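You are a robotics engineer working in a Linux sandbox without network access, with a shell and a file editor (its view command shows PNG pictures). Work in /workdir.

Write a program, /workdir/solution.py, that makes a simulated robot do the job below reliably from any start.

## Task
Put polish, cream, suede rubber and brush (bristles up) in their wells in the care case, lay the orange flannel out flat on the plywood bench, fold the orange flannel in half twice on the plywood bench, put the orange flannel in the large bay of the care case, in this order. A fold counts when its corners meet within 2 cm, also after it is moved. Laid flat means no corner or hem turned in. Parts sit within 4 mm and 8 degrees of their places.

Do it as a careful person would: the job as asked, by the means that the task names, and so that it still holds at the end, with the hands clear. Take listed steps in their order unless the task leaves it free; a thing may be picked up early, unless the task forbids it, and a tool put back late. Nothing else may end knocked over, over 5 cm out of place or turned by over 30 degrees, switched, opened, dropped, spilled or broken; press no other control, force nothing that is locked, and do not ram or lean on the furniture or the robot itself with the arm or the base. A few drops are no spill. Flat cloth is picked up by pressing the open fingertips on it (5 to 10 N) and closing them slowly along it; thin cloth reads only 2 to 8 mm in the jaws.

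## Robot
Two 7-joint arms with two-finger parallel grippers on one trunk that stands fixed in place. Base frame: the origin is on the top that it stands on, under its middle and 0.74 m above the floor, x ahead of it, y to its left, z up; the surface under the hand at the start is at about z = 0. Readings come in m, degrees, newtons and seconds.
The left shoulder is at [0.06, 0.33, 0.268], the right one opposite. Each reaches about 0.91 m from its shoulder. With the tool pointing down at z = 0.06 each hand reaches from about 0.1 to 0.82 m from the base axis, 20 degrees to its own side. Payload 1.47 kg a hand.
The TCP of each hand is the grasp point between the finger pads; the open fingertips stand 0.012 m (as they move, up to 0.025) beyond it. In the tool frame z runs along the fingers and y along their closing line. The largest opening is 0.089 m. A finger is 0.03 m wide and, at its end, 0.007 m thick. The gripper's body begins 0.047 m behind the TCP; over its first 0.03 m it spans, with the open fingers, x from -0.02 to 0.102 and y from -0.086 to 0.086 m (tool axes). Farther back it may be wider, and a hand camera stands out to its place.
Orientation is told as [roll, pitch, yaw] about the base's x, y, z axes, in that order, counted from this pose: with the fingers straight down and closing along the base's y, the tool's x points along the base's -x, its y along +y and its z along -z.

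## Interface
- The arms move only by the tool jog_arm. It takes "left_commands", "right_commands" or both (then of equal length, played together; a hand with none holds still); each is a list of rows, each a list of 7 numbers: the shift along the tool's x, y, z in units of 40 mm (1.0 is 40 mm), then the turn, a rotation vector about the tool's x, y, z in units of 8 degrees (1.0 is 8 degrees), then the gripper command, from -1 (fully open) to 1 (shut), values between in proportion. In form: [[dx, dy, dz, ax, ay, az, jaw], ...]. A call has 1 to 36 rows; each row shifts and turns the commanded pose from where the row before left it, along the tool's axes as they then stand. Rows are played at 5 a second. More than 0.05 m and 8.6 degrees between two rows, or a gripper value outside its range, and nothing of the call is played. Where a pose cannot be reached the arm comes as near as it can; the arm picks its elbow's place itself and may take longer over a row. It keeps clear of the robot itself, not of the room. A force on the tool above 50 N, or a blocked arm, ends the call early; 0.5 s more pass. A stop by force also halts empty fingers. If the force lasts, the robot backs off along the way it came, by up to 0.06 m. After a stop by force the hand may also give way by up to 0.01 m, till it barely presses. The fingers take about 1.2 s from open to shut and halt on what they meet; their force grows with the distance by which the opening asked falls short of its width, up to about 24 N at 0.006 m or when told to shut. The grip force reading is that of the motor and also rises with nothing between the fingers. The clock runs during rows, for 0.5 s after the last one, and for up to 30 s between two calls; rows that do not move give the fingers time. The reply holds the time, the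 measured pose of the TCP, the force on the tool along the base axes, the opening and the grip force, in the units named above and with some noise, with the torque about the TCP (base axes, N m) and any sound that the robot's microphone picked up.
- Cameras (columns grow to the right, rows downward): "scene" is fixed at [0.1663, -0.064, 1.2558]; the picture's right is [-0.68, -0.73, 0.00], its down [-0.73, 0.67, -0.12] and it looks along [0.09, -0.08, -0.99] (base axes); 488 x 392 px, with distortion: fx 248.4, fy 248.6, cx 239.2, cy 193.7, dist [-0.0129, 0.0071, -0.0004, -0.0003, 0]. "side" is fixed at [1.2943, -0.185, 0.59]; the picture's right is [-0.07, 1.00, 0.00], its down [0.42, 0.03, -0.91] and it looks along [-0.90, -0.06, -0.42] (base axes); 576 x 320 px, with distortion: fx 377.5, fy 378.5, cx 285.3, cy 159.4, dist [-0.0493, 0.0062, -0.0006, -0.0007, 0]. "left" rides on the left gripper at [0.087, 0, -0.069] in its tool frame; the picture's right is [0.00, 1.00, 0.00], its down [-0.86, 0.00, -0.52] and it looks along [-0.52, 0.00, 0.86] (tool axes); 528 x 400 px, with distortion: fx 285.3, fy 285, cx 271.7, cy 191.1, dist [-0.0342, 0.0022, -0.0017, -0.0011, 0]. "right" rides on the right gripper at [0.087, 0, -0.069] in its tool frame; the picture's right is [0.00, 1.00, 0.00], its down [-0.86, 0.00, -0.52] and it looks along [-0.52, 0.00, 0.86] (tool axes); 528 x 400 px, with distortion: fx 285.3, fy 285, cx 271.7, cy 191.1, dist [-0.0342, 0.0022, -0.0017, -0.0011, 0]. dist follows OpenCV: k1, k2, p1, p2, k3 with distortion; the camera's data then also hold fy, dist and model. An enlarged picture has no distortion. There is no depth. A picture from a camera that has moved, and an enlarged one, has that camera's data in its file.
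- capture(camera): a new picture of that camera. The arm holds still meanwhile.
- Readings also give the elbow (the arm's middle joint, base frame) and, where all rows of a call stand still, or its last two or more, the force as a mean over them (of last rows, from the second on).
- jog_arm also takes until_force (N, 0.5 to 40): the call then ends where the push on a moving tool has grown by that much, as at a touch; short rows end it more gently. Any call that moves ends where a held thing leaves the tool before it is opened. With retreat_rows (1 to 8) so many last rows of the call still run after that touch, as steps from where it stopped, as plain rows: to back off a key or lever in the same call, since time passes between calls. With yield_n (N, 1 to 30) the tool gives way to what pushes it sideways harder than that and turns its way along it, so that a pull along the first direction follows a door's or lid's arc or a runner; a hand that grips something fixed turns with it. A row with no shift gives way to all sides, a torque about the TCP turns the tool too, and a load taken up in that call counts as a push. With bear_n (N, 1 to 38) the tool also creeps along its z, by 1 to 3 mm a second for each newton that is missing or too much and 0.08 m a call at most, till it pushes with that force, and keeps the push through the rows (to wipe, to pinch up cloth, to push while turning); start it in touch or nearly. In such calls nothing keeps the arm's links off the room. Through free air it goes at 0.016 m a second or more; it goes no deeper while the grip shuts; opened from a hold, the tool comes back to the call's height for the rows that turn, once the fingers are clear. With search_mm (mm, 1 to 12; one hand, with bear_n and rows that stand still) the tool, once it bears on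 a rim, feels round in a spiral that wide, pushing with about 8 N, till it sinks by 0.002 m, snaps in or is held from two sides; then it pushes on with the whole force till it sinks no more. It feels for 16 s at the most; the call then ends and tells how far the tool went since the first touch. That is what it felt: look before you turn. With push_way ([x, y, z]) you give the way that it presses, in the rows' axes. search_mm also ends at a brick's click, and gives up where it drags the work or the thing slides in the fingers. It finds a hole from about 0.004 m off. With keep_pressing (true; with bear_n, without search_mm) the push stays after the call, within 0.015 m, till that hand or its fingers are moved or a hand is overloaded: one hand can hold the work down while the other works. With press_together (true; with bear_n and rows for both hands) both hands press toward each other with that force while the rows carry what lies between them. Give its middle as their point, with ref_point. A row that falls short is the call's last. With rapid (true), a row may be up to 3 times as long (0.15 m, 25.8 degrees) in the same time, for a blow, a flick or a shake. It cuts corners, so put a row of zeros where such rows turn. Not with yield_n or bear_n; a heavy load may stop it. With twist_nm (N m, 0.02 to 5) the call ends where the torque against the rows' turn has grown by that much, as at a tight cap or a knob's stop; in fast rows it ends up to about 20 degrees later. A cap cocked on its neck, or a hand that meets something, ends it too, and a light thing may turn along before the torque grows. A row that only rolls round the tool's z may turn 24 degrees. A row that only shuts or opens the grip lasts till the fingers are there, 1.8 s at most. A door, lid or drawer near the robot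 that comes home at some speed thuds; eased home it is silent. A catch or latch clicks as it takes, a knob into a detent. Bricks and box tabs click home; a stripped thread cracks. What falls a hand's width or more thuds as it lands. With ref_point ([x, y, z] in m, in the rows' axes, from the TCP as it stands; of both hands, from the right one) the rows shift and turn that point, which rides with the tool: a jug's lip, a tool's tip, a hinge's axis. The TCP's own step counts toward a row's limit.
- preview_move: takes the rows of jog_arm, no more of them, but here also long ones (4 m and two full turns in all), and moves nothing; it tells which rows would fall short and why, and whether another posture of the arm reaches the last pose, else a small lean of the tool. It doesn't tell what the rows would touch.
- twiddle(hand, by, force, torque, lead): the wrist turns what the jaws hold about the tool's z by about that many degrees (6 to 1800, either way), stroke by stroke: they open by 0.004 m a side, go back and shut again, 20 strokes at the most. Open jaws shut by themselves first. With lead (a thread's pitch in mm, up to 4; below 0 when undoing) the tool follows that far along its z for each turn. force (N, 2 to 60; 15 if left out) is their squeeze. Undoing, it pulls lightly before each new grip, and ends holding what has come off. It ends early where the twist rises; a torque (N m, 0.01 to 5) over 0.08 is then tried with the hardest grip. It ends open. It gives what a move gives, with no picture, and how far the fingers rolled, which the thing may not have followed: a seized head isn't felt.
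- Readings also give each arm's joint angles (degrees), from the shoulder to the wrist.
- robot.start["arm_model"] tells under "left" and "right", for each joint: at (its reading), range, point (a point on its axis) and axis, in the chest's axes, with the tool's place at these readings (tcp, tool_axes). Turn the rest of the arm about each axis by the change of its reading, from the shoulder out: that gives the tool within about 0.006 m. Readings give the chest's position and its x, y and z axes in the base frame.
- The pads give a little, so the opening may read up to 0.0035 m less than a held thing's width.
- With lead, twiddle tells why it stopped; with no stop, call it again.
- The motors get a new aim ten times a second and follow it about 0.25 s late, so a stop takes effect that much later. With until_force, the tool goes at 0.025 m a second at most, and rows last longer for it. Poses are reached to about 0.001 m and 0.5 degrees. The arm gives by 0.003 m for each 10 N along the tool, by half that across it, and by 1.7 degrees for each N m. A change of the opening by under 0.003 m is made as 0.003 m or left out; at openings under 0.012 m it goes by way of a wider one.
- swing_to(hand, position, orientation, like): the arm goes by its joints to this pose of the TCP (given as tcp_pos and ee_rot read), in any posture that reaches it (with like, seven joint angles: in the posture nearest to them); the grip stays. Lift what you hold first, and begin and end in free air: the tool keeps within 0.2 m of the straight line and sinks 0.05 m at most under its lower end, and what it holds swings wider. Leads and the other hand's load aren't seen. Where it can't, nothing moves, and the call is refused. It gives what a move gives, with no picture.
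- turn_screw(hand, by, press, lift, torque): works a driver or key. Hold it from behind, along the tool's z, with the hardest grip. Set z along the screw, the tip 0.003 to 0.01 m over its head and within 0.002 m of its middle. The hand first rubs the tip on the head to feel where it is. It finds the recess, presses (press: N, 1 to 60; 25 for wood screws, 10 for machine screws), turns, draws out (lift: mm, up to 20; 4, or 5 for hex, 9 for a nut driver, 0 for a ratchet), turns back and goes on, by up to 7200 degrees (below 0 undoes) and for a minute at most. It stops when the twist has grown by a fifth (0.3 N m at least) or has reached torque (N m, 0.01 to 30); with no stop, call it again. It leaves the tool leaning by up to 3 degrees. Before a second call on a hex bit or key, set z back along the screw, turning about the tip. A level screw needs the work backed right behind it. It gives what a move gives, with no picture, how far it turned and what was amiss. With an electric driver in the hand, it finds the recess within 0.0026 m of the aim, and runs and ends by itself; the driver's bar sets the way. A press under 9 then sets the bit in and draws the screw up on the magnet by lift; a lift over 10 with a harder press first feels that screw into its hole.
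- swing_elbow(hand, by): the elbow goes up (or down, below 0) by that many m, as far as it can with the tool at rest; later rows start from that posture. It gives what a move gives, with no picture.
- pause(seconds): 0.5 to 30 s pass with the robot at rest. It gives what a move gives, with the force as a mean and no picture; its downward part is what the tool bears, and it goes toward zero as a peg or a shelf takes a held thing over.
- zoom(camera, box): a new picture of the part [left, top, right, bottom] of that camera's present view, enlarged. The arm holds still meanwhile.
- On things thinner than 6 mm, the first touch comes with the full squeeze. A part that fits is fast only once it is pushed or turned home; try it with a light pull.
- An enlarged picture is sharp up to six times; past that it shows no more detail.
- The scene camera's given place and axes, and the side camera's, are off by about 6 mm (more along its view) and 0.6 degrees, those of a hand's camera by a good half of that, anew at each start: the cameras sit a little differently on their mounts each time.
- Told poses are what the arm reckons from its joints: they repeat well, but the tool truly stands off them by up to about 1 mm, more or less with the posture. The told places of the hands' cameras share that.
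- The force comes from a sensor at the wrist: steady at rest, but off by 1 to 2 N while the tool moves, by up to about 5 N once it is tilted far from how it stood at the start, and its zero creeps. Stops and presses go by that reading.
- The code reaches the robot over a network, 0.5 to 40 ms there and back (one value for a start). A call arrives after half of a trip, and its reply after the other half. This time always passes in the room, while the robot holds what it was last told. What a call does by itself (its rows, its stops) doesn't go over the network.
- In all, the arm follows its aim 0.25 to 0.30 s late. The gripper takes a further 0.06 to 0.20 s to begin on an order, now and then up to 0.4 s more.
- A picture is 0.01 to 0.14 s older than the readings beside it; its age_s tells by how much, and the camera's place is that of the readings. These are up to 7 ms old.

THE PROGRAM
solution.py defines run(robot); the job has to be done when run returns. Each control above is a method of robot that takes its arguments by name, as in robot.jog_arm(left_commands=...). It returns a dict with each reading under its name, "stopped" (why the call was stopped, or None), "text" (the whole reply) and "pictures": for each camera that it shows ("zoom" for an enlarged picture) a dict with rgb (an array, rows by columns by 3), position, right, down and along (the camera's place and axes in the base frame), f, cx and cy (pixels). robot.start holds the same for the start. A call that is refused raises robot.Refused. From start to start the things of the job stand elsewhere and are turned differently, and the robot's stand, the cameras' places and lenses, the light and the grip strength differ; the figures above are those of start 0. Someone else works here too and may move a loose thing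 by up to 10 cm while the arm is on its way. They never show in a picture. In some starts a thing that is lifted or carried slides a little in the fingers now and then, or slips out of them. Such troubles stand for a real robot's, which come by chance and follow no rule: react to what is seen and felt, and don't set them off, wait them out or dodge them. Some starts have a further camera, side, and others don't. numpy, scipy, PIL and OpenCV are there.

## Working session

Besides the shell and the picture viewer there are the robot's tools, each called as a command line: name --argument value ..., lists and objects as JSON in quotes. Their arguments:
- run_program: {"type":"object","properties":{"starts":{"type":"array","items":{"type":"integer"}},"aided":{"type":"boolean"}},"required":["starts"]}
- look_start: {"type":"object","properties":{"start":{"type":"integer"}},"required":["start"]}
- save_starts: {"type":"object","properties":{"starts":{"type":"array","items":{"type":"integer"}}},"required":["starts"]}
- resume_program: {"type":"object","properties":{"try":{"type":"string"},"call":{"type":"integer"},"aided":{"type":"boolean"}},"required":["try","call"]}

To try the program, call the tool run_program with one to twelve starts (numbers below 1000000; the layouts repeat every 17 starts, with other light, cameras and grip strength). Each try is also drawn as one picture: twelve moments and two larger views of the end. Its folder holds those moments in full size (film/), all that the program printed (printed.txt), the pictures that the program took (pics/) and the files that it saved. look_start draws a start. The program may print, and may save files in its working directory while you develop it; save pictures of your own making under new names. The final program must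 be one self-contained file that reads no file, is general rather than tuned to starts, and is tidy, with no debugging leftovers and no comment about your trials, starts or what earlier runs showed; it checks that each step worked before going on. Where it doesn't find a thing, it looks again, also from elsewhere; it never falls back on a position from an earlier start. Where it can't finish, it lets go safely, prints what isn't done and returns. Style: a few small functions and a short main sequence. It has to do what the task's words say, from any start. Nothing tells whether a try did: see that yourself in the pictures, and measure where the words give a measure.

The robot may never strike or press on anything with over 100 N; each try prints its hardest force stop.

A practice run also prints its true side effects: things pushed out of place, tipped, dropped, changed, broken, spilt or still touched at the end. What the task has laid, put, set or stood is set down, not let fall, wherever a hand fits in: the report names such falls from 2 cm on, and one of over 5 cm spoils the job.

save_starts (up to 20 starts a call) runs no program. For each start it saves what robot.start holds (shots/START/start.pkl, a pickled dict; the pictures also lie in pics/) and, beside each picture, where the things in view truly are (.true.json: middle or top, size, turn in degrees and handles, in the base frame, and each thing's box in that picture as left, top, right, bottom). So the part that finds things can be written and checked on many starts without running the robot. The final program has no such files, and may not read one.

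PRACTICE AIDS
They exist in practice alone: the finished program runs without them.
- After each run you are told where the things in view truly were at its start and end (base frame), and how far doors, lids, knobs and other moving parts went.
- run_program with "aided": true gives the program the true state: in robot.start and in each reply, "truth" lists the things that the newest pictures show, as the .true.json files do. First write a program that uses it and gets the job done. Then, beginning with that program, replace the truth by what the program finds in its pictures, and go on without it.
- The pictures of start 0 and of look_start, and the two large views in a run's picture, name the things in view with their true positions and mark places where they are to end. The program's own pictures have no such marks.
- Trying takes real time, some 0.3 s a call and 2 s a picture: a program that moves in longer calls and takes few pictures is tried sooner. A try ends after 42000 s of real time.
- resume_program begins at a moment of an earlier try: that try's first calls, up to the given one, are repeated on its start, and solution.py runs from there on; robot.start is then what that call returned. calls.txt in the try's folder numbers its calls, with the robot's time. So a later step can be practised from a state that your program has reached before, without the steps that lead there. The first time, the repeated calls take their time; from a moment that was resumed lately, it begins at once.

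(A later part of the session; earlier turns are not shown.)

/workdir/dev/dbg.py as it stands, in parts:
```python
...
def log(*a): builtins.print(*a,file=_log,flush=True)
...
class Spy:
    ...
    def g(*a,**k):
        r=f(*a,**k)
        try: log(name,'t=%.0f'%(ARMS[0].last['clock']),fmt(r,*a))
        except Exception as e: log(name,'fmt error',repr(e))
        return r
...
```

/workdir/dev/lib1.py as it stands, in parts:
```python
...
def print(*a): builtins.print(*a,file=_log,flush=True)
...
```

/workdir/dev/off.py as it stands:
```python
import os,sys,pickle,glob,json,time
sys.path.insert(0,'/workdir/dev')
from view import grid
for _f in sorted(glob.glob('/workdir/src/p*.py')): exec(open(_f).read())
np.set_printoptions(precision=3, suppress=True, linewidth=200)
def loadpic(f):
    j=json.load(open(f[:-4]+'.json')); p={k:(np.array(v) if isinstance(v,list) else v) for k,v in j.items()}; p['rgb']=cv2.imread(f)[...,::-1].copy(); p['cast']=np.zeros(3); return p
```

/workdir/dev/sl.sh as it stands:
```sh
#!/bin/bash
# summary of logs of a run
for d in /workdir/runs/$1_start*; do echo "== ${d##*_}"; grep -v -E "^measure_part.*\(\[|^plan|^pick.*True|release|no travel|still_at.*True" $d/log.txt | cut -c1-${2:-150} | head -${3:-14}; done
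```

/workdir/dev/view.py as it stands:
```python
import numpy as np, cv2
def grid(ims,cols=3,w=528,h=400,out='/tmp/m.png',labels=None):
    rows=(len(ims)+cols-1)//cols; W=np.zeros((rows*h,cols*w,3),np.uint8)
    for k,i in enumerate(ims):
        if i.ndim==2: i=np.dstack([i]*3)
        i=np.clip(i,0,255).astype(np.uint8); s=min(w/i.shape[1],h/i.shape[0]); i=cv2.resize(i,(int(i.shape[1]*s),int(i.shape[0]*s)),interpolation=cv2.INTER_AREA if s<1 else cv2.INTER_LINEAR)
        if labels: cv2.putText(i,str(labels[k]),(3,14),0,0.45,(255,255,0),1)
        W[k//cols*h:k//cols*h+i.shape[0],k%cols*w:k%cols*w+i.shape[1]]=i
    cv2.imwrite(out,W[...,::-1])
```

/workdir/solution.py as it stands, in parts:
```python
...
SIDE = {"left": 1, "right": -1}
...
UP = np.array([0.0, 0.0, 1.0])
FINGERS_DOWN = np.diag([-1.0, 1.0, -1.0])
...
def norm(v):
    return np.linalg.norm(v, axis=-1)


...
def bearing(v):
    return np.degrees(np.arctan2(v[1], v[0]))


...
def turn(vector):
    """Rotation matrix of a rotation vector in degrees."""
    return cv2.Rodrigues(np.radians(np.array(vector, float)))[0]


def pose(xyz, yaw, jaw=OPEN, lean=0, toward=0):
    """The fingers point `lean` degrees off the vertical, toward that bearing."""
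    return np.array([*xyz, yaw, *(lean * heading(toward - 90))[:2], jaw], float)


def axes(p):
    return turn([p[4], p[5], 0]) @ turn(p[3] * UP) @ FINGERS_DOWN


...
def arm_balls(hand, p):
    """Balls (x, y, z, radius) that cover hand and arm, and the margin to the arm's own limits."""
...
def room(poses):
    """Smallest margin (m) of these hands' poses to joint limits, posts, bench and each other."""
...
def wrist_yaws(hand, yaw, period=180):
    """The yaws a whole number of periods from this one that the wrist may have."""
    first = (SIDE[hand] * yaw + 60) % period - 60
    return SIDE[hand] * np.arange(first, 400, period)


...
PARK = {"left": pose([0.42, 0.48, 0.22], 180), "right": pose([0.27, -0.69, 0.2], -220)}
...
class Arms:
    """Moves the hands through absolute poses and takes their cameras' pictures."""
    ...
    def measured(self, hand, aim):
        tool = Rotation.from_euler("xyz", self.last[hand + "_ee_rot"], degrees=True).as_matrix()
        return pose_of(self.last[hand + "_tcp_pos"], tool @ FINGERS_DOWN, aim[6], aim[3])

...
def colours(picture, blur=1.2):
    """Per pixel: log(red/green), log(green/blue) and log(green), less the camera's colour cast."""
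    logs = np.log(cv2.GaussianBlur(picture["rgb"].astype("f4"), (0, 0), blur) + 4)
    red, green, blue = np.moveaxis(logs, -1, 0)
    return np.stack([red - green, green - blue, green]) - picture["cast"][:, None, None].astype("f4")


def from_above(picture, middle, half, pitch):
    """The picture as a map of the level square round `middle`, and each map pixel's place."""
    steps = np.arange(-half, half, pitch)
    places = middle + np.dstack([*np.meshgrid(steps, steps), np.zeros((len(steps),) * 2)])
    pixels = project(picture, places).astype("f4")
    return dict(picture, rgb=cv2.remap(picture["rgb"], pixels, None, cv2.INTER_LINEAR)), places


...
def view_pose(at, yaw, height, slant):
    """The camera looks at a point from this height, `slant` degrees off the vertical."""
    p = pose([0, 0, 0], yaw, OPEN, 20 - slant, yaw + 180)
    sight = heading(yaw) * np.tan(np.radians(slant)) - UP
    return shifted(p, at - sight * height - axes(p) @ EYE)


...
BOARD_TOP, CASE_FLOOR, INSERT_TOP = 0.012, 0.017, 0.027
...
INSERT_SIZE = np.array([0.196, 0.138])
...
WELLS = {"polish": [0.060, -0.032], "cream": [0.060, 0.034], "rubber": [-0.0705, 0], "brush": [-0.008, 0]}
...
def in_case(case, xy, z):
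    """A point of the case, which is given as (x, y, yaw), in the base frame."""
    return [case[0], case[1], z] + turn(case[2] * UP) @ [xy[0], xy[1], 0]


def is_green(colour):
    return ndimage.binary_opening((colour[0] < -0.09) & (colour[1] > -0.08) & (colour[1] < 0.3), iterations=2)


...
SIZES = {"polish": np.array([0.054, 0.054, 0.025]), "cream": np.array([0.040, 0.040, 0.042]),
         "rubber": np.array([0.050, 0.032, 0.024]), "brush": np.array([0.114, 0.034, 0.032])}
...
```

run_program --starts '[1,2,4,5,7,16]' --aided true

```text
start 1: the program ran to its end; ended at 261 s after 238 calls; force stops 0; side effects: pressed on wallx- with the arm or base; picture: runs/015_start1/film.png
truly, at the start (base frame, m): red polish tin middle [0.222, -0.365, 0.025], turned 90.0 degrees; blue cream jar middle [0.134, -0.107, 0.021], turned 119.0 degrees; shoe brush middle [0.153, -0.213, 0.026], turned 161.0 degrees; grey suede rubber middle [0.153, 0.005, 0.012], turned 36.0 degrees; orange flannel middle [0.257, 0.154, 0.018], its own corners [[0.348, 0.184, 0.013], [0.241, 0.222, 0.001], [0.165, 0.089, 0.001], [0.339, 0.09, 0.002]], 26% lying open; plywood bench top [0.152, -0.26, 0.0], turned 90.0 degrees; large bay of the care case top [0.392, -0.282, 0.017], turned 90.0 degrees; wooden care case middle [0.392, -0.21, 0.027], turned 90.0 degrees; care kit board middle [0.337, -0.21, 0.006], turned 90.0 degrees
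truly, at the end (base frame, m): red polish tin middle [0.451, -0.142, 0.03], turned 103.0 degrees; blue cream jar middle [0.451, -0.076, 0.038], turned 114.0 degrees; shoe brush middle [0.153, -0.213, 0.026], turned 161.0 degrees; grey suede rubber middle [0.321, -0.11, 0.029], turned 90.0 degrees; orange flannel middle [0.257, 0.154, 0.018], its own corners [[0.348, 0.184, 0.013], [0.241, 0.222, 0.001], [0.165, 0.089, 0.001], [0.339, 0.09, 0.002]], 26% lying open; plywood bench top [0.152, -0.26, 0.0], turned 90.0 degrees; large bay of the care case top [0.392, -0.283, 0.017], turned 90.0 degrees; wooden care case middle [0.392, -0.21, 0.027], turned 90.0 degrees; care kit board middle [0.337, -0.21, 0.006], turned 90.0 degrees; near heel margin middle [0.166, 0.623, 0.186], turned to 77.1 degrees (shut 0.0, open 80.0); near waist margin middle [0.17, 0.676, 0.186], turned to 75.9 degrees (shut 0.0, open 80.0); far heel margin middle [0.108, 0.623, 0.186], turned to 74.5 degrees (shut 0.0, open 80.0); near ball margin middle [0.176, 0.729, 0.187], turned to 77.9 degrees (shut 0.0, open 80.0); far waist margin middle [0.104, 0.676, 0.186], turned to 74.1 degrees (shut 0.0, open 80.0); far ball margin middle [0.1, 0.729, 0.186], turned to 76.6 degrees (shut 0.0, open 80.0)
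truly, parts that move: near heel margin turns from 0 (shut) to 80 (open) degrees: 77.1 at the start, 77.1 to 77.1 on the way, 77.1 at the end; near waist margin turns from 0 (shut) to 80 (open) degrees: 75.9 at the start, 75.9 to 75.9 on the way, 75.9 at the end; far heel margin turns from 0 (shut) to 80 (open) degrees: 74.5 at the start, 74.5 to 74.5 on the way, 74.5 at the end; near ball margin turns from 0 (shut) to 80 (open) degrees: 77.9 at the start, 77.9 to 77.9 on the way, 77.9 at the end; far waist margin turns from 0 (shut) to 80 (open) degrees: 74.1 at the start, 74.1 to 74.1 on the way, 74.1 at the end; far ball margin turns from 0 (shut) to 80 (open) degrees: 76.6 at the start, 76.6 to 76.6 on the way, 76.6 at the end

start 2: the program ran to its end; ended at 328 s after 314 calls; force stops 0; side effects: none; picture: runs/015_start2/film.png
truly, at the start (base frame, m): red polish tin middle [0.222, -0.315, 0.025], turned 90.0 degrees; blue cream jar middle [0.214, 0.078, 0.021], turned -174.0 degrees; shoe brush middle [0.222, -0.195, 0.028], turned 90.0 degrees; grey suede rubber middle [0.129, -0.071, 0.012], turned 142.0 degrees; orange flannel middle [0.283, 0.155, 0.016], its own corners [[0.351, 0.185, 0.001], [0.253, 0.227, 0.002], [0.185, 0.129, 0.01], [0.363, 0.089, 0.006]], 30% lying open; plywood bench top [0.152, -0.21, 0.0], turned 90.0 degrees; large bay of the care case top [0.392, -0.233, 0.017], turned 90.0 degrees; wooden care case middle [0.392, -0.16, 0.027], turned 90.0 degrees; care kit board middle [0.337, -0.16, 0.006], turned 90.0 degrees
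truly, at the end (base frame, m): red polish tin middle [0.454, -0.092, 0.03], turned 58.0 degrees; blue cream jar middle [0.214, 0.078, 0.021], turned -174.0 degrees; shoe brush middle [0.222, -0.195, 0.028], turned 90.0 degrees; grey suede rubber middle [0.129, -0.071, 0.012], turned 142.0 degrees; orange flannel middle [0.283, 0.155, 0.016], its own corners [[0.351, 0.185, 0.001], [0.253, 0.227, 0.002], [0.185, 0.129, 0.01], [0.363, 0.089, 0.006]], 30% lying open; plywood bench top [0.152, -0.21, 0.0], turned 90.0 degrees; large bay of the care case top [0.393, -0.232, 0.017], turned 90.0 degrees; wooden care case middle [0.393, -0.16, 0.027], turned 90.0 degrees; care kit board middle [0.337, -0.16, 0.006], turned 90.0 degrees; clean shirts board middle [0.087, -0.069, -0.239], turned 90.0 degrees; jack leaflet middle [0.062, 0.228, -0.232], turned 180.0 degrees

start 4: the program ran to its end; ended at 388 s after 335 calls; force stops 0; side effects: none; picture: runs/015_start4/film.png
truly, at the start (base frame, m): red polish tin middle [0.222, -0.315, 0.025], turned 90.0 degrees; blue cream jar middle [0.148, 0.053, 0.021], turned -117.0 degrees; shoe brush middle [0.222, -0.195, 0.028], turned 90.0 degrees; grey suede rubber middle [0.155, -0.044, 0.021], turned 163.0 degrees; orange flannel middle [0.32, 0.152, 0.016], its own corners [[0.392, 0.196, 0.001], [0.285, 0.228, 0.002], [0.223, 0.127, 0.023], [0.443, 0.113, 0.003]], 33% lying open; plywood bench top [0.152, -0.21, 0.0], turned 90.0 degrees; large bay of the care case top [0.392, -0.232, 0.017], turned 90.0 degrees; wooden care case middle [0.392, -0.16, 0.027], turned 90.0 degrees; care kit board middle [0.337, -0.16, 0.006], turned 90.0 degrees
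truly, at the end (base frame, m): red polish tin middle [0.453, -0.092, 0.03], turned 79.0 degrees; blue cream jar middle [0.452, -0.026, 0.038], turned -117.0 degrees; shoe brush middle [0.26, -0.142, 0.029], turned 90.0 degrees; grey suede rubber middle [0.321, -0.06, 0.029], turned -90.0 degrees; orange flannel middle [0.32, 0.152, 0.016], its own corners [[0.392, 0.196, 0.001], [0.285, 0.228, 0.002], [0.223, 0.127, 0.023], [0.443, 0.113, 0.003]], 33% lying open; plywood bench top [0.152, -0.21, 0.0], turned 90.0 degrees; large bay of the care case top [0.392, -0.233, 0.017], turned 90.0 degrees; wooden care case middle [0.392, -0.16, 0.027], turned 90.0 degrees; care kit board middle [0.337, -0.16, 0.006], turned 90.0 degrees; near heel margin middle [0.166, 0.673, 0.186], turned to 77.1 degrees (shut 0.0, open 80.0); near waist margin middle [0.17, 0.726, 0.186], turned to 75.9 degrees (shut 0.0, open 80.0); far heel margin middle [0.108, 0.673, 0.186], turned to 74.5 degrees (shut 0.0, open 80.0); near ball margin middle [0.176, 0.779, 0.187], turned to 77.9 degrees (shut 0.0, open 80.0); far waist margin middle [0.104, 0.726, 0.186], turned to 74.1 degrees (shut 0.0, open 80.0); far ball margin middle [0.1, 0.779, 0.186], turned to 76.6 degrees (shut 0.0, open 80.0)
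truly, parts that move: near heel margin turns from 0 (shut) to 80 (open) degrees: 77.1 at the start, 77.1 to 77.1 on the way, 77.1 at the end; near waist margin turns from 0 (shut) to 80 (open) degrees: 75.9 at the start, 75.9 to 75.9 on the way, 75.9 at the end; far heel margin turns from 0 (shut) to 80 (open) degrees: 74.5 at the start, 74.5 to 74.5 on the way, 74.5 at the end; near ball margin turns from 0 (shut) to 80 (open) degrees: 77.9 at the start, 77.9 to 77.9 on the way, 77.9 at the end; far waist margin turns from 0 (shut) to 80 (open) degrees: 74.1 at the start, 74.1 to 74.1 on the way, 74.1 at the end; far ball margin turns from 0 (shut) to 80 (open) degrees: 76.6 at the start, 76.6 to 76.6 on the way, 76.6 at the end

start 5: the program ran to its end; ended at 542 s after 505 calls; force stops 0; side effects: none; picture: runs/015_start5/film.png
truly, at the start (base frame, m): red polish tin middle [0.222, -0.315, 0.025], turned 90.0 degrees; blue cream jar middle [0.188, -0.003, 0.033], turned -89.0 degrees; shoe brush middle [0.222, -0.195, 0.028], turned 90.0 degrees; grey suede rubber middle [0.152, -0.08, 0.02], turned -146.0 degrees; orange flannel middle [0.249, 0.14, 0.021], its own corners [[0.339, 0.163, 0.001], [0.253, 0.209, 0.002], [0.144, 0.153, 0.001], [0.285, 0.056, 0.004]], 27% lying open; plywood bench top [0.152, -0.21, 0.0], turned 90.0 degrees; large bay of the care case top [0.392, -0.232, 0.017], turned 90.0 degrees; wooden care case middle [0.392, -0.16, 0.027], turned 90.0 degrees; care kit board middle [0.337, -0.16, 0.006], turned 90.0 degrees
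truly, at the end (base frame, m): red polish tin middle [0.452, -0.092, 0.03], turned 94.0 degrees; blue cream jar middle [0.452, -0.026, 0.038], turned -88.0 degrees; shoe brush middle [0.257, -0.163, 0.028], turned 88.0 degrees; grey suede rubber middle [0.321, -0.061, 0.029], turned -90.0 degrees; orange flannel middle [0.249, 0.14, 0.021], its own corners [[0.339, 0.163, 0.001], [0.253, 0.209, 0.002], [0.144, 0.153, 0.001], [0.285, 0.056, 0.004]], 27% lying open; plywood bench top [0.152, -0.21, 0.0], turned 90.0 degrees; large bay of the care case top [0.392, -0.233, 0.017], turned 90.0 degrees; care kit board middle [0.337, -0.16, 0.006], turned 90.0 degrees; wooden care case middle [0.392, -0.16, 0.027], turned 90.0 degrees
truly, parts that move: near heel margin turns from 0 (shut) to 80 (open) degrees: 77.1 at the start, 77.1 to 77.1 on the way, 77.1 at the end; near waist margin turns from 0 (shut) to 80 (open) degrees: 75.9 at the start, 75.9 to 75.9 on the way, 75.9 at the end; far heel margin turns from 0 (shut) to 80 (open) degrees: 74.5 at the start, 74.5 to 74.5 on the way, 74.5 at the end; near ball margin turns from 0 (shut) to 80 (open) degrees: 77.9 at the start, 77.9 to 77.9 on the way, 77.9 at the end; far waist margin turns from 0 (shut) to 80 (open) degrees: 74.1 at the start, 74.1 to 74.1 on the way, 74.1 at the end; far ball margin turns from 0 (shut) to 80 (open) degrees: 76.6 at the start, 76.6 to 76.6 on the way, 76.6 at the end

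start 7: the program ran to its end; ended at 174 s after 148 calls; force stops 0; side effects: none; picture: runs/015_start7/film.png
truly, at the start (base frame, m): red polish tin middle [0.272, -0.365, 0.025], turned 90.0 degrees; blue cream jar middle [0.171, -0.126, 0.02], turned -86.0 degrees; shoe brush middle [0.272, -0.245, 0.028], turned 90.0 degrees; grey suede rubber middle [0.237, 0.026, 0.012], turned 2.0 degrees; orange flannel middle [0.413, 0.148, 0.016], its own corners [[0.505, 0.155, 0.012], [0.412, 0.21, 0.001], [0.284, 0.132, 0.005], [0.447, 0.062, 0.001]], 31% lying open; plywood bench top [0.202, -0.26, 0.0], turned 90.0 degrees; large bay of the care case top [0.442, -0.282, 0.017], turned 90.0 degrees; wooden care case middle [0.442, -0.21, 0.027], turned 90.0 degrees; care kit board middle [0.387, -0.21, 0.006], turned 90.0 degrees
truly, at the end (base frame, m): red polish tin middle [0.501, -0.144, 0.03], turned 96.0 degrees; blue cream jar middle [0.171, -0.126, 0.02], turned -86.0 degrees; shoe brush middle [0.272, -0.245, 0.028], turned 90.0 degrees; grey suede rubber middle [0.237, 0.026, 0.012], turned 2.0 degrees; orange flannel middle [0.413, 0.148, 0.016], its own corners [[0.505, 0.155, 0.012], [0.412, 0.21, 0.001], [0.284, 0.132, 0.005], [0.447, 0.062, 0.001]], 31% lying open; plywood bench top [0.202, -0.26, 0.0], turned 90.0 degrees; large bay of the care case top [0.442, -0.283, 0.017], turned 90.0 degrees; wooden care case middle [0.442, -0.211, 0.027], turned 90.0 degrees; care kit board middle [0.387, -0.21, 0.006], turned 90.0 degrees

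start 16: the program ran to its end; ended at 311 s after 271 calls; force stops 0; side effects: none; picture: runs/015_start16/film.png
truly, at the start (base frame, m): red polish tin middle [0.272, -0.315, 0.025], turned 90.0 degrees; blue cream jar middle [0.192, -0.046, 0.021], turned 63.0 degrees; shoe brush middle [0.214, -0.169, 0.028], turned 13.0 degrees; grey suede rubber middle [0.33, 0.073, 0.012], turned 91.0 degrees; orange flannel middle [0.306, 0.239, 0.021], its own corners [[0.382, 0.26, 0.001], [0.273, 0.29, 0.002], [0.244, 0.266, 0.025], [0.394, 0.145, 0.003]], 23% lying open; plywood bench top [0.202, -0.21, 0.0], turned 90.0 degrees; large bay of the care case top [0.442, -0.232, 0.017], turned 90.0 degrees; wooden care case middle [0.442, -0.16, 0.027], turned 90.0 degrees; care kit board middle [0.387, -0.16, 0.006], turned 90.0 degrees
truly, at the end (base frame, m): red polish tin middle [0.502, -0.092, 0.03], turned 89.0 degrees; blue cream jar middle [0.503, -0.027, 0.038], turned 64.0 degrees; shoe brush middle [0.435, -0.06, 0.033], turned 90.0 degrees; grey suede rubber middle [0.372, -0.06, 0.029], turned 89.0 degrees; orange flannel middle [0.306, 0.239, 0.021], its own corners [[0.382, 0.26, 0.001], [0.273, 0.29, 0.002], [0.244, 0.266, 0.025], [0.394, 0.145, 0.003]], 23% lying open; plywood bench top [0.202, -0.21, 0.0], turned 90.0 degrees; large bay of the care case top [0.442, -0.233, 0.017], turned 90.0 degrees
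```

```bash
cd /workdir; dev/sl.sh 015
```

```text
== start1
  STOP t 63.4 stopped in row 24 (right hand): the arm was blocked (forearm on something outside); the commanded pose is now the measured one
  STOP t 68.9 stopped in row 19 (right hand): the arm was blocked (forearm on something outside); the commanded pose is now the measured one
  SHORT t 133.3 left [  0.227   -0.3511   0.1189  69.7957 -13.1385   4.8352   0.0887] [ 0.0039 -0.0005 -0.0026  0.4922  0.1803 -0.0882  0.    ] [72.3,
UNFINISHED no hand has room to move the brush
== start16
  STOP t 57.2 stopped in row 17 (right hand): the arm was blocked (forearm on something outside); the commanded pose is now the measured one
  STOP t 121.5 stopped in row 16 (right hand): the arm was blocked (forearm on something outside); the commanded pose is now the measured one
  SHORT t 182.0 right [  0.192   -0.0464   0.1184 -90.4659   0.      -0.       0.0887] [ 0.0037 -0.0003  0.0017 -0.334   0.1014  0.0986  0.    ] [26.8
DONE [ 0.4423 -0.0595  0.1207]
== start2
  no outline polish 1
  no outline polish 2
measure_part t=45 ('polish', None)
pick t=128 (False, 0.0708)
  SHORT t 139.7 left [  0.42     0.48     0.22   180.       0.      -0.       0.0887] [ 0.0027  0.     -0.0032 -0.0997 -0.0995  0.3002  0.    ] [-23.0
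pick t=198 (False, 0.0888)
pick t=212 (False, 0.0888)
pick t=226 (False, 0.0888)
pick t=241 (False, 0.0888)
pick t=255 (False, 0.0888)
pick t=270 (False, 0.0888)
pick t=286 (False, 0.0888)
pick t=300 (False, 0.0888)
pick t=314 (False, 0.0888)
== start4
  STOP t 68.1 stopped in row 18 (left hand): the arm was blocked (upper arm on something outside); the commanded pose is now the measured one
  SHORT t 126.3 left [  0.2326  -0.3152   0.1683 180.       0.       8.       0.0887] [-0.0032  0.0011 -0.0022  0.0933  0.0869 -0.2998  0.    ] [49.1,
  STOP t 299.1 stopped in row 8 (left hand): the held thing left the tool; the commanded pose is now the measured one
  no outline brush 1
  no outline brush 2
measure_part t=305 ('brush', None)
measure_part t=322 ('brush', None)
measure_part t=341 ('brush', None)
UNFINISHED the brush was not found
== start5
  SHORT t 117.0 left [  0.2223  -0.3152   0.1199 221.5127   0.       0.       0.0887] [ 0.0228  0.0541  0.016  -9.1857  0.1763 -4.3866  0.    ] [45.0,
  SHORT t 117.0 right [   0.27     -0.69      0.2    -220.        0.       -0.        0.0887] [ 0.0257  0.0004  0.0003 -0.1     0.153  -0.1288  0.    
pick t=117 (False, 0.089)
  SHORT t 197.2 right [  0.1883  -0.003    0.1304 -91.2382  -0.       0.       0.0887] [-0.0042 -0.0005  0.0025  0.0382  0.1    -0.0021  0.    ] [23.6
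case_still_at t=320 (np.False_, None)
case_still_at t=351 (np.False_, None)
case_still_at t=383 (np.False_, None)
case_still_at t=414 (np.False_, None)
case_still_at t=446 (np.False_, None)
  STOP t 476.6 stopped in row 6 (left hand): the held thing left the tool; the commanded pose is now the measured one
  no outline brush 1
  no outline brush 2
measure_part t=483 ('brush', None)
pick t=502 (False, 0.089)
== start7
  STOP t 126.3 stopped in row 13 (right hand): the arm was blocked (upper arm on something outside); the commanded pose is now the measured one
UNFINISHED no hand has room to move the cream
```

```bash
cd /workdir; cat > dev/x4.py <<'E'
import time
def run(robot):
    arms=Arms(robot)
    def sw(hand,p,like=None):
        side=SIDE[hand]; out=bearing(p[:3]-0.247*axes(p)[:,2]-[0.06,0.33*side,0])
        like=like or [-side*out,0,0,90,0,90,side*(p[3]-out)-180]
        rot=Rotation.from_matrix(axes(p)@FINGERS_DOWN).as_euler('xyz',degrees=True); t=time.time(); c=arms.last['clock']
        try:
            r=robot.swing_to(hand=hand,position=p[:3].tolist(),orientation=rot.tolist(),like=[float(v) for v in like]); arms.last=r; arms.at[hand]=arms.measured(hand,p)
            log(hand,p[:6].round(2).tolist(),'real %.1f sim %.1f'%(time.time()-t,r['clock']-c),'err %.4f'%norm((arms.at[hand]-p)[:3]),np.round(r[hand+'_joint angles']).astype(int).tolist(),'el',r[hand+'_elbow'],arm_balls(hand,p)[0][-4,:3].round(2),'room %.3f'%room(arms.at),r['stopped'])
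        except robot.Refused as e: log('REFUSED',hand,p[:6].round(2).tolist(),'%.1f'%(time.time()-t),e)
    sw('right',PARK['right']); sw('left',PARK['left'])
    rng=np.random.default_rng(0)
    for hand in SIDE:
        n=0
        while n<9:
            at=np.array([rng.uniform(.12,.3),rng.uniform(-.37,.1),.03]); p=view_pose(at,rng.choice(wrist_yaws(hand,0,20)),rng.choice([.2,.3]),rng.choice([-28,-15,15,28]))
            if room({**PARK,hand:p})>0.005: sw(hand,p); n+=1
        sw(hand,PARK[hand])
    sw('right',pose([0.22,-0.33,0.3],-180),[0,-60,0,40,0,90,0])
    sw('right',pose([0.17,-0.33,0.38],-180),[0,-70,0,40,0,90,0])
E
cat src/p[1-4].py dev/dbg.py dev/x4.py > solution.py
python - <<'E'
exec(open('/workdir/dev/off.py').read())
ims=[]
for f in sorted(glob.glob('/workdir/runs/015_start5/case*.pkl'))[2:5]:
    p,case=pickle.load(open(f,'rb'))
    plan, places = from_above(p, np.r_[case[:2], INSERT_TOP], 0.2, 0.002); g=is_green(colours(plan))
    local = ((places - in_case(case, [0, 0], 0)) @ turn(case[2] * UP))[..., :2]
    astray = (np.abs(local) > INSERT_SIZE / 2 + 0.004).any(-1)
    for name, xy in WELLS.items(): astray |= (np.abs(local - xy) < SIZES[name][1::-1] / 2 - 0.009).all(-1)
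    im=plan['rgb'].copy(); im[g]=(0,255,0); im[g&astray]=(255,0,0); ims+=[im]; print(g.sum(),(g&astray).sum())
ims.append(p['rgb'])
for f in sorted(glob.glob('/workdir/runs/015_start2/pics/*right.png'))[-2:]+sorted(glob.glob('/workdir/runs/015_start2/pics/*left.png'))[-1:]: ims.append(cv2.imread(f)[...,::-1])
ims+=[cv2.imread(f)[...,::-1] for f in sorted(glob.glob('/workdir/runs/015_start4/pics/*zoom.png'))[-3:]]
grid(ims,5,340,270)
E
```

```text
1835 0
2304 166
2342 199
```

run_program --starts '[16]' --aided true

```text
start 16: the program ran to its end; ended at 72 s after 24 calls; force stops 0; side effects: none; picture: runs/016_start16/film.png
truly, at the start (base frame, m): red polish tin middle [0.272, -0.315, 0.025], turned 90.0 degrees; blue cream jar middle [0.192, -0.046, 0.021], turned 63.0 degrees; shoe brush middle [0.214, -0.169, 0.028], turned 13.0 degrees; grey suede rubber middle [0.33, 0.073, 0.012], turned 91.0 degrees; orange flannel middle [0.306, 0.239, 0.021], its own corners [[0.382, 0.26, 0.001], [0.273, 0.29, 0.002], [0.244, 0.266, 0.025], [0.394, 0.145, 0.003]], 23% lying open; plywood bench top [0.202, -0.21, 0.0], turned 90.0 degrees; large bay of the care case top [0.442, -0.232, 0.017], turned 90.0 degrees; wooden care case middle [0.442, -0.16, 0.027], turned 90.0 degrees; care kit board middle [0.387, -0.16, 0.006], turned 90.0 degrees
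truly, at the end (base frame, m): red polish tin middle [0.272, -0.315, 0.025], turned 90.0 degrees; blue cream jar middle [0.192, -0.046, 0.021], turned 63.0 degrees; shoe brush middle [0.214, -0.169, 0.028], turned 13.0 degrees; grey suede rubber middle [0.33, 0.073, 0.012], turned 91.0 degrees; orange flannel middle [0.306, 0.239, 0.021], its own corners [[0.382, 0.26, 0.001], [0.273, 0.29, 0.002], [0.244, 0.266, 0.025], [0.394, 0.145, 0.003]], 23% lying open; plywood bench top [0.202, -0.21, 0.0], turned 90.0 degrees; large bay of the care case top [0.442, -0.232, 0.017], turned 90.0 degrees; care kit board middle [0.387, -0.16, 0.006], turned 90.0 degrees; wooden care case middle [0.442, -0.16, 0.027], turned 90.0 degrees
```

```bash
cd /workdir; cat runs/016_start16/log.txt | cut -c1-230
```

```text
right [0.27, -0.69, 0.2, -220.0, 0.0, -0.0] real 2.2 sim 3.3 err 0.0004 [-58, -8, -2, 130, 0, 58, -20] el [0.0651, -0.34, 0.5649] [ 0.07 -0.34  0.57] room 0.022 None
left [0.42, 0.48, 0.22, 180.0, 0.0, -0.0] real 1.9 sim 3.0 err 0.0008 [-19, -15, -4, 134, -1, 61, -22] el [0.036, 0.3249, 0.565] [0.04 0.32 0.56] room 0.100 None
left [0.25, -0.13, 0.12, 80.0, -47.27, 8.34] real 2.0 sim 2.9 err 0.0005 [7, 10, 56, 138, 98, 20, -131] el [0.136, 0.2761, 0.551] [0.1  0.26 0.55] room 0.040 None
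left [0.14, -0.03, 0.25, 100.0, -4.92, -0.87] real 2.1 sim 3.2 err 0.0007 [74, -24, 2, 138, 1, 62, -4] el [0.0389, 0.4001, 0.5569] [0.04 0.4  0.56] room 0.024 None
left [0.27, -0.01, 0.17, 80.0, 7.88, -1.39] real 1.0 sim 1.4 err 0.0011 [61, -5, 0, 131, -6, 61, -36] el [0.0739, 0.3059, 0.5638] [0.07 0.31 0.56] room 0.098 None
left [0.2, 0.01, 0.17, 260.0, -7.88, 1.39] real 3.0 sim 4.5 err 0.0034 [6, -41, 53, 149, 45, 62, 108] el [-0.1139, 0.3051, 0.509] [0.03 0.4  0.56] room 0.027 stopped (left hand): the arm was blocked (upper arm on something outside
left [0.35, 0.07, 0.12, 40.0, -22.5, 26.81] real 3.7 sim 5.5 err 0.0006 [13, 4, 13, 133, 35, 64, -136] el [0.1279, 0.3021, 0.5571] [0.13 0.3  0.56] room 0.029 None
left [0.35, 0.14, 0.22, 40.0, -22.5, 26.81] real 0.8 sim 1.1 err 0.0003 [8, -9, 7, 129, 29, 82, -135] el [0.0659, 0.3229, 0.5659] [0.07 0.33 0.57] room 0.030 None
left [0.22, -0.16, 0.25, 0.0, 0.0, 5.0] real 1.5 sim 2.7 err 0.0012 [68, 9, 2, 101, 4, 71, -111] el [0.095, 0.237, 0.549] [0.09 0.24 0.55] room 0.053 None
left [0.27, -0.26, 0.17, -20.0, -2.74, -7.52] real 1.0 sim 1.8 err 0.0008 [63, 30, 12, 88, -14, 59, -120] el [0.1361, 0.1561, 0.498] [0.12 0.15 0.5 ] room 0.041 None
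REFUSED left [0.19, -0.16, 0.27, 60.0, 6.93, -4.0] 0.2 it found no way there; nothing moved
left [0.42, 0.48, 0.22, 180.0, 0.0, -0.0] real 1.8 sim 3.4 err 0.0013 [-20, -15, -2, 133, 0, 61, -22] el [0.0379, 0.3241, 0.565] [0.04 0.32 0.56] room 0.100 None
right [0.36, 0.06, 0.22, 0.0, 0.0, 48.0] real 1.8 sim 3.1 err 0.0005 [30, 35, 11, 76, 24, 106, -140] el [0.2379, -0.2152, 0.4768] [ 0.23 -0.2   0.48] room 0.022 None
right [0.26, -0.11, 0.15, -220.0, -3.21, -3.83] real 2.9 sim 5.0 err 0.0310 [-1, -42, 50, 152, 35, 64, 50] el [-0.112, -0.2879, 0.507] [-0.   -0.41  0.55] room 0.035 stopped (right hand): the arm was blocked (upper arm on somethin
right [0.27, -0.06, 0.25, -180.0, 0.0, -5.0] real 1.7 sim 2.8 err 0.0008 [104, -38, -39, 138, -29, 73, 79] el [0.1269, -0.4651, 0.525] [ 0.01 -0.41  0.55] room 0.030 None
right [0.19, 0.06, 0.25, 0.0, 0.0, 5.0] real 2.3 sim 4.4 err 0.0003 [69, -11, 0, 124, 5, 69, -113] el [0.0579, -0.334, 0.566] [ 0.06 -0.33  0.57] room 0.043 None
right [0.29, -0.04, 0.27, -160.0, -2.74, 7.52] real 1.9 sim 3.5 err 0.0007 [39, -15, 9, 124, 6, 78, 26] el [0.034, -0.3409, 0.5641] [ 0.04 -0.35  0.56] room 0.101 None
right [0.25, 0.03, 0.15, -240.0, -4.33, -2.5] real 1.4 sim 2.7 err 0.0005 [56, -5, 9, 135, -4, 53, 127] el [0.0689, -0.3021, 0.5639] [ 0.07 -0.3   0.56] room 0.037 None
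right [0.28, -0.12, 0.17, -200.0, 2.74, 7.52] real 1.6 sim 2.6 err 0.0006 [-14, -40, 48, 149, 36, 71, 30] el [-0.086, -0.2541, 0.5163] [-0.01 -0.38  0.55] room 0.053 None
right [0.36, -0.13, 0.12, -20.0, 11.97, 32.89] real 2.3 sim 4.2 err 0.0005 [-7, 8, 28, 128, 19, 73, -149] el [0.151, -0.317, 0.5511] [ 0.15 -0.3   0.55] room 0.013 None
right [0.27, -0.12, 0.17, -240.0, 6.93, 4.0] real 2.7 sim 4.9 err 0.0001 [-12, -48, 47, 153, 44, 72, 66] el [-0.1221, -0.2509, 0.4902] [-0.03 -0.4   0.54] room 0.022 None
right [0.27, -0.69, 0.2, -220.0, 0.0, -0.0] real 1.7 sim 3.2 err 0.0004 [-58, -8, -2, 131, 0, 58, -20] el [0.0639, -0.3399, 0.5661] [ 0.07 -0.34  0.57] room 0.099 None
REFUSED right [0.22, -0.33, 0.3, -180.0, 0.0, -0.0] 0.2 it found no way there; nothing moved
right [0.17, -0.33, 0.38, -180.0, 0.0, -0.0] real 1.7 sim 2.9 err 0.1139 [9, -50, -6, 133, -8, 96, 16] el [-0.1281, -0.366, 0.4959] [-0.19 -0.33  0.42] room -0.013 stopped (right hand): the arm was blocked (upper arm on something 
```

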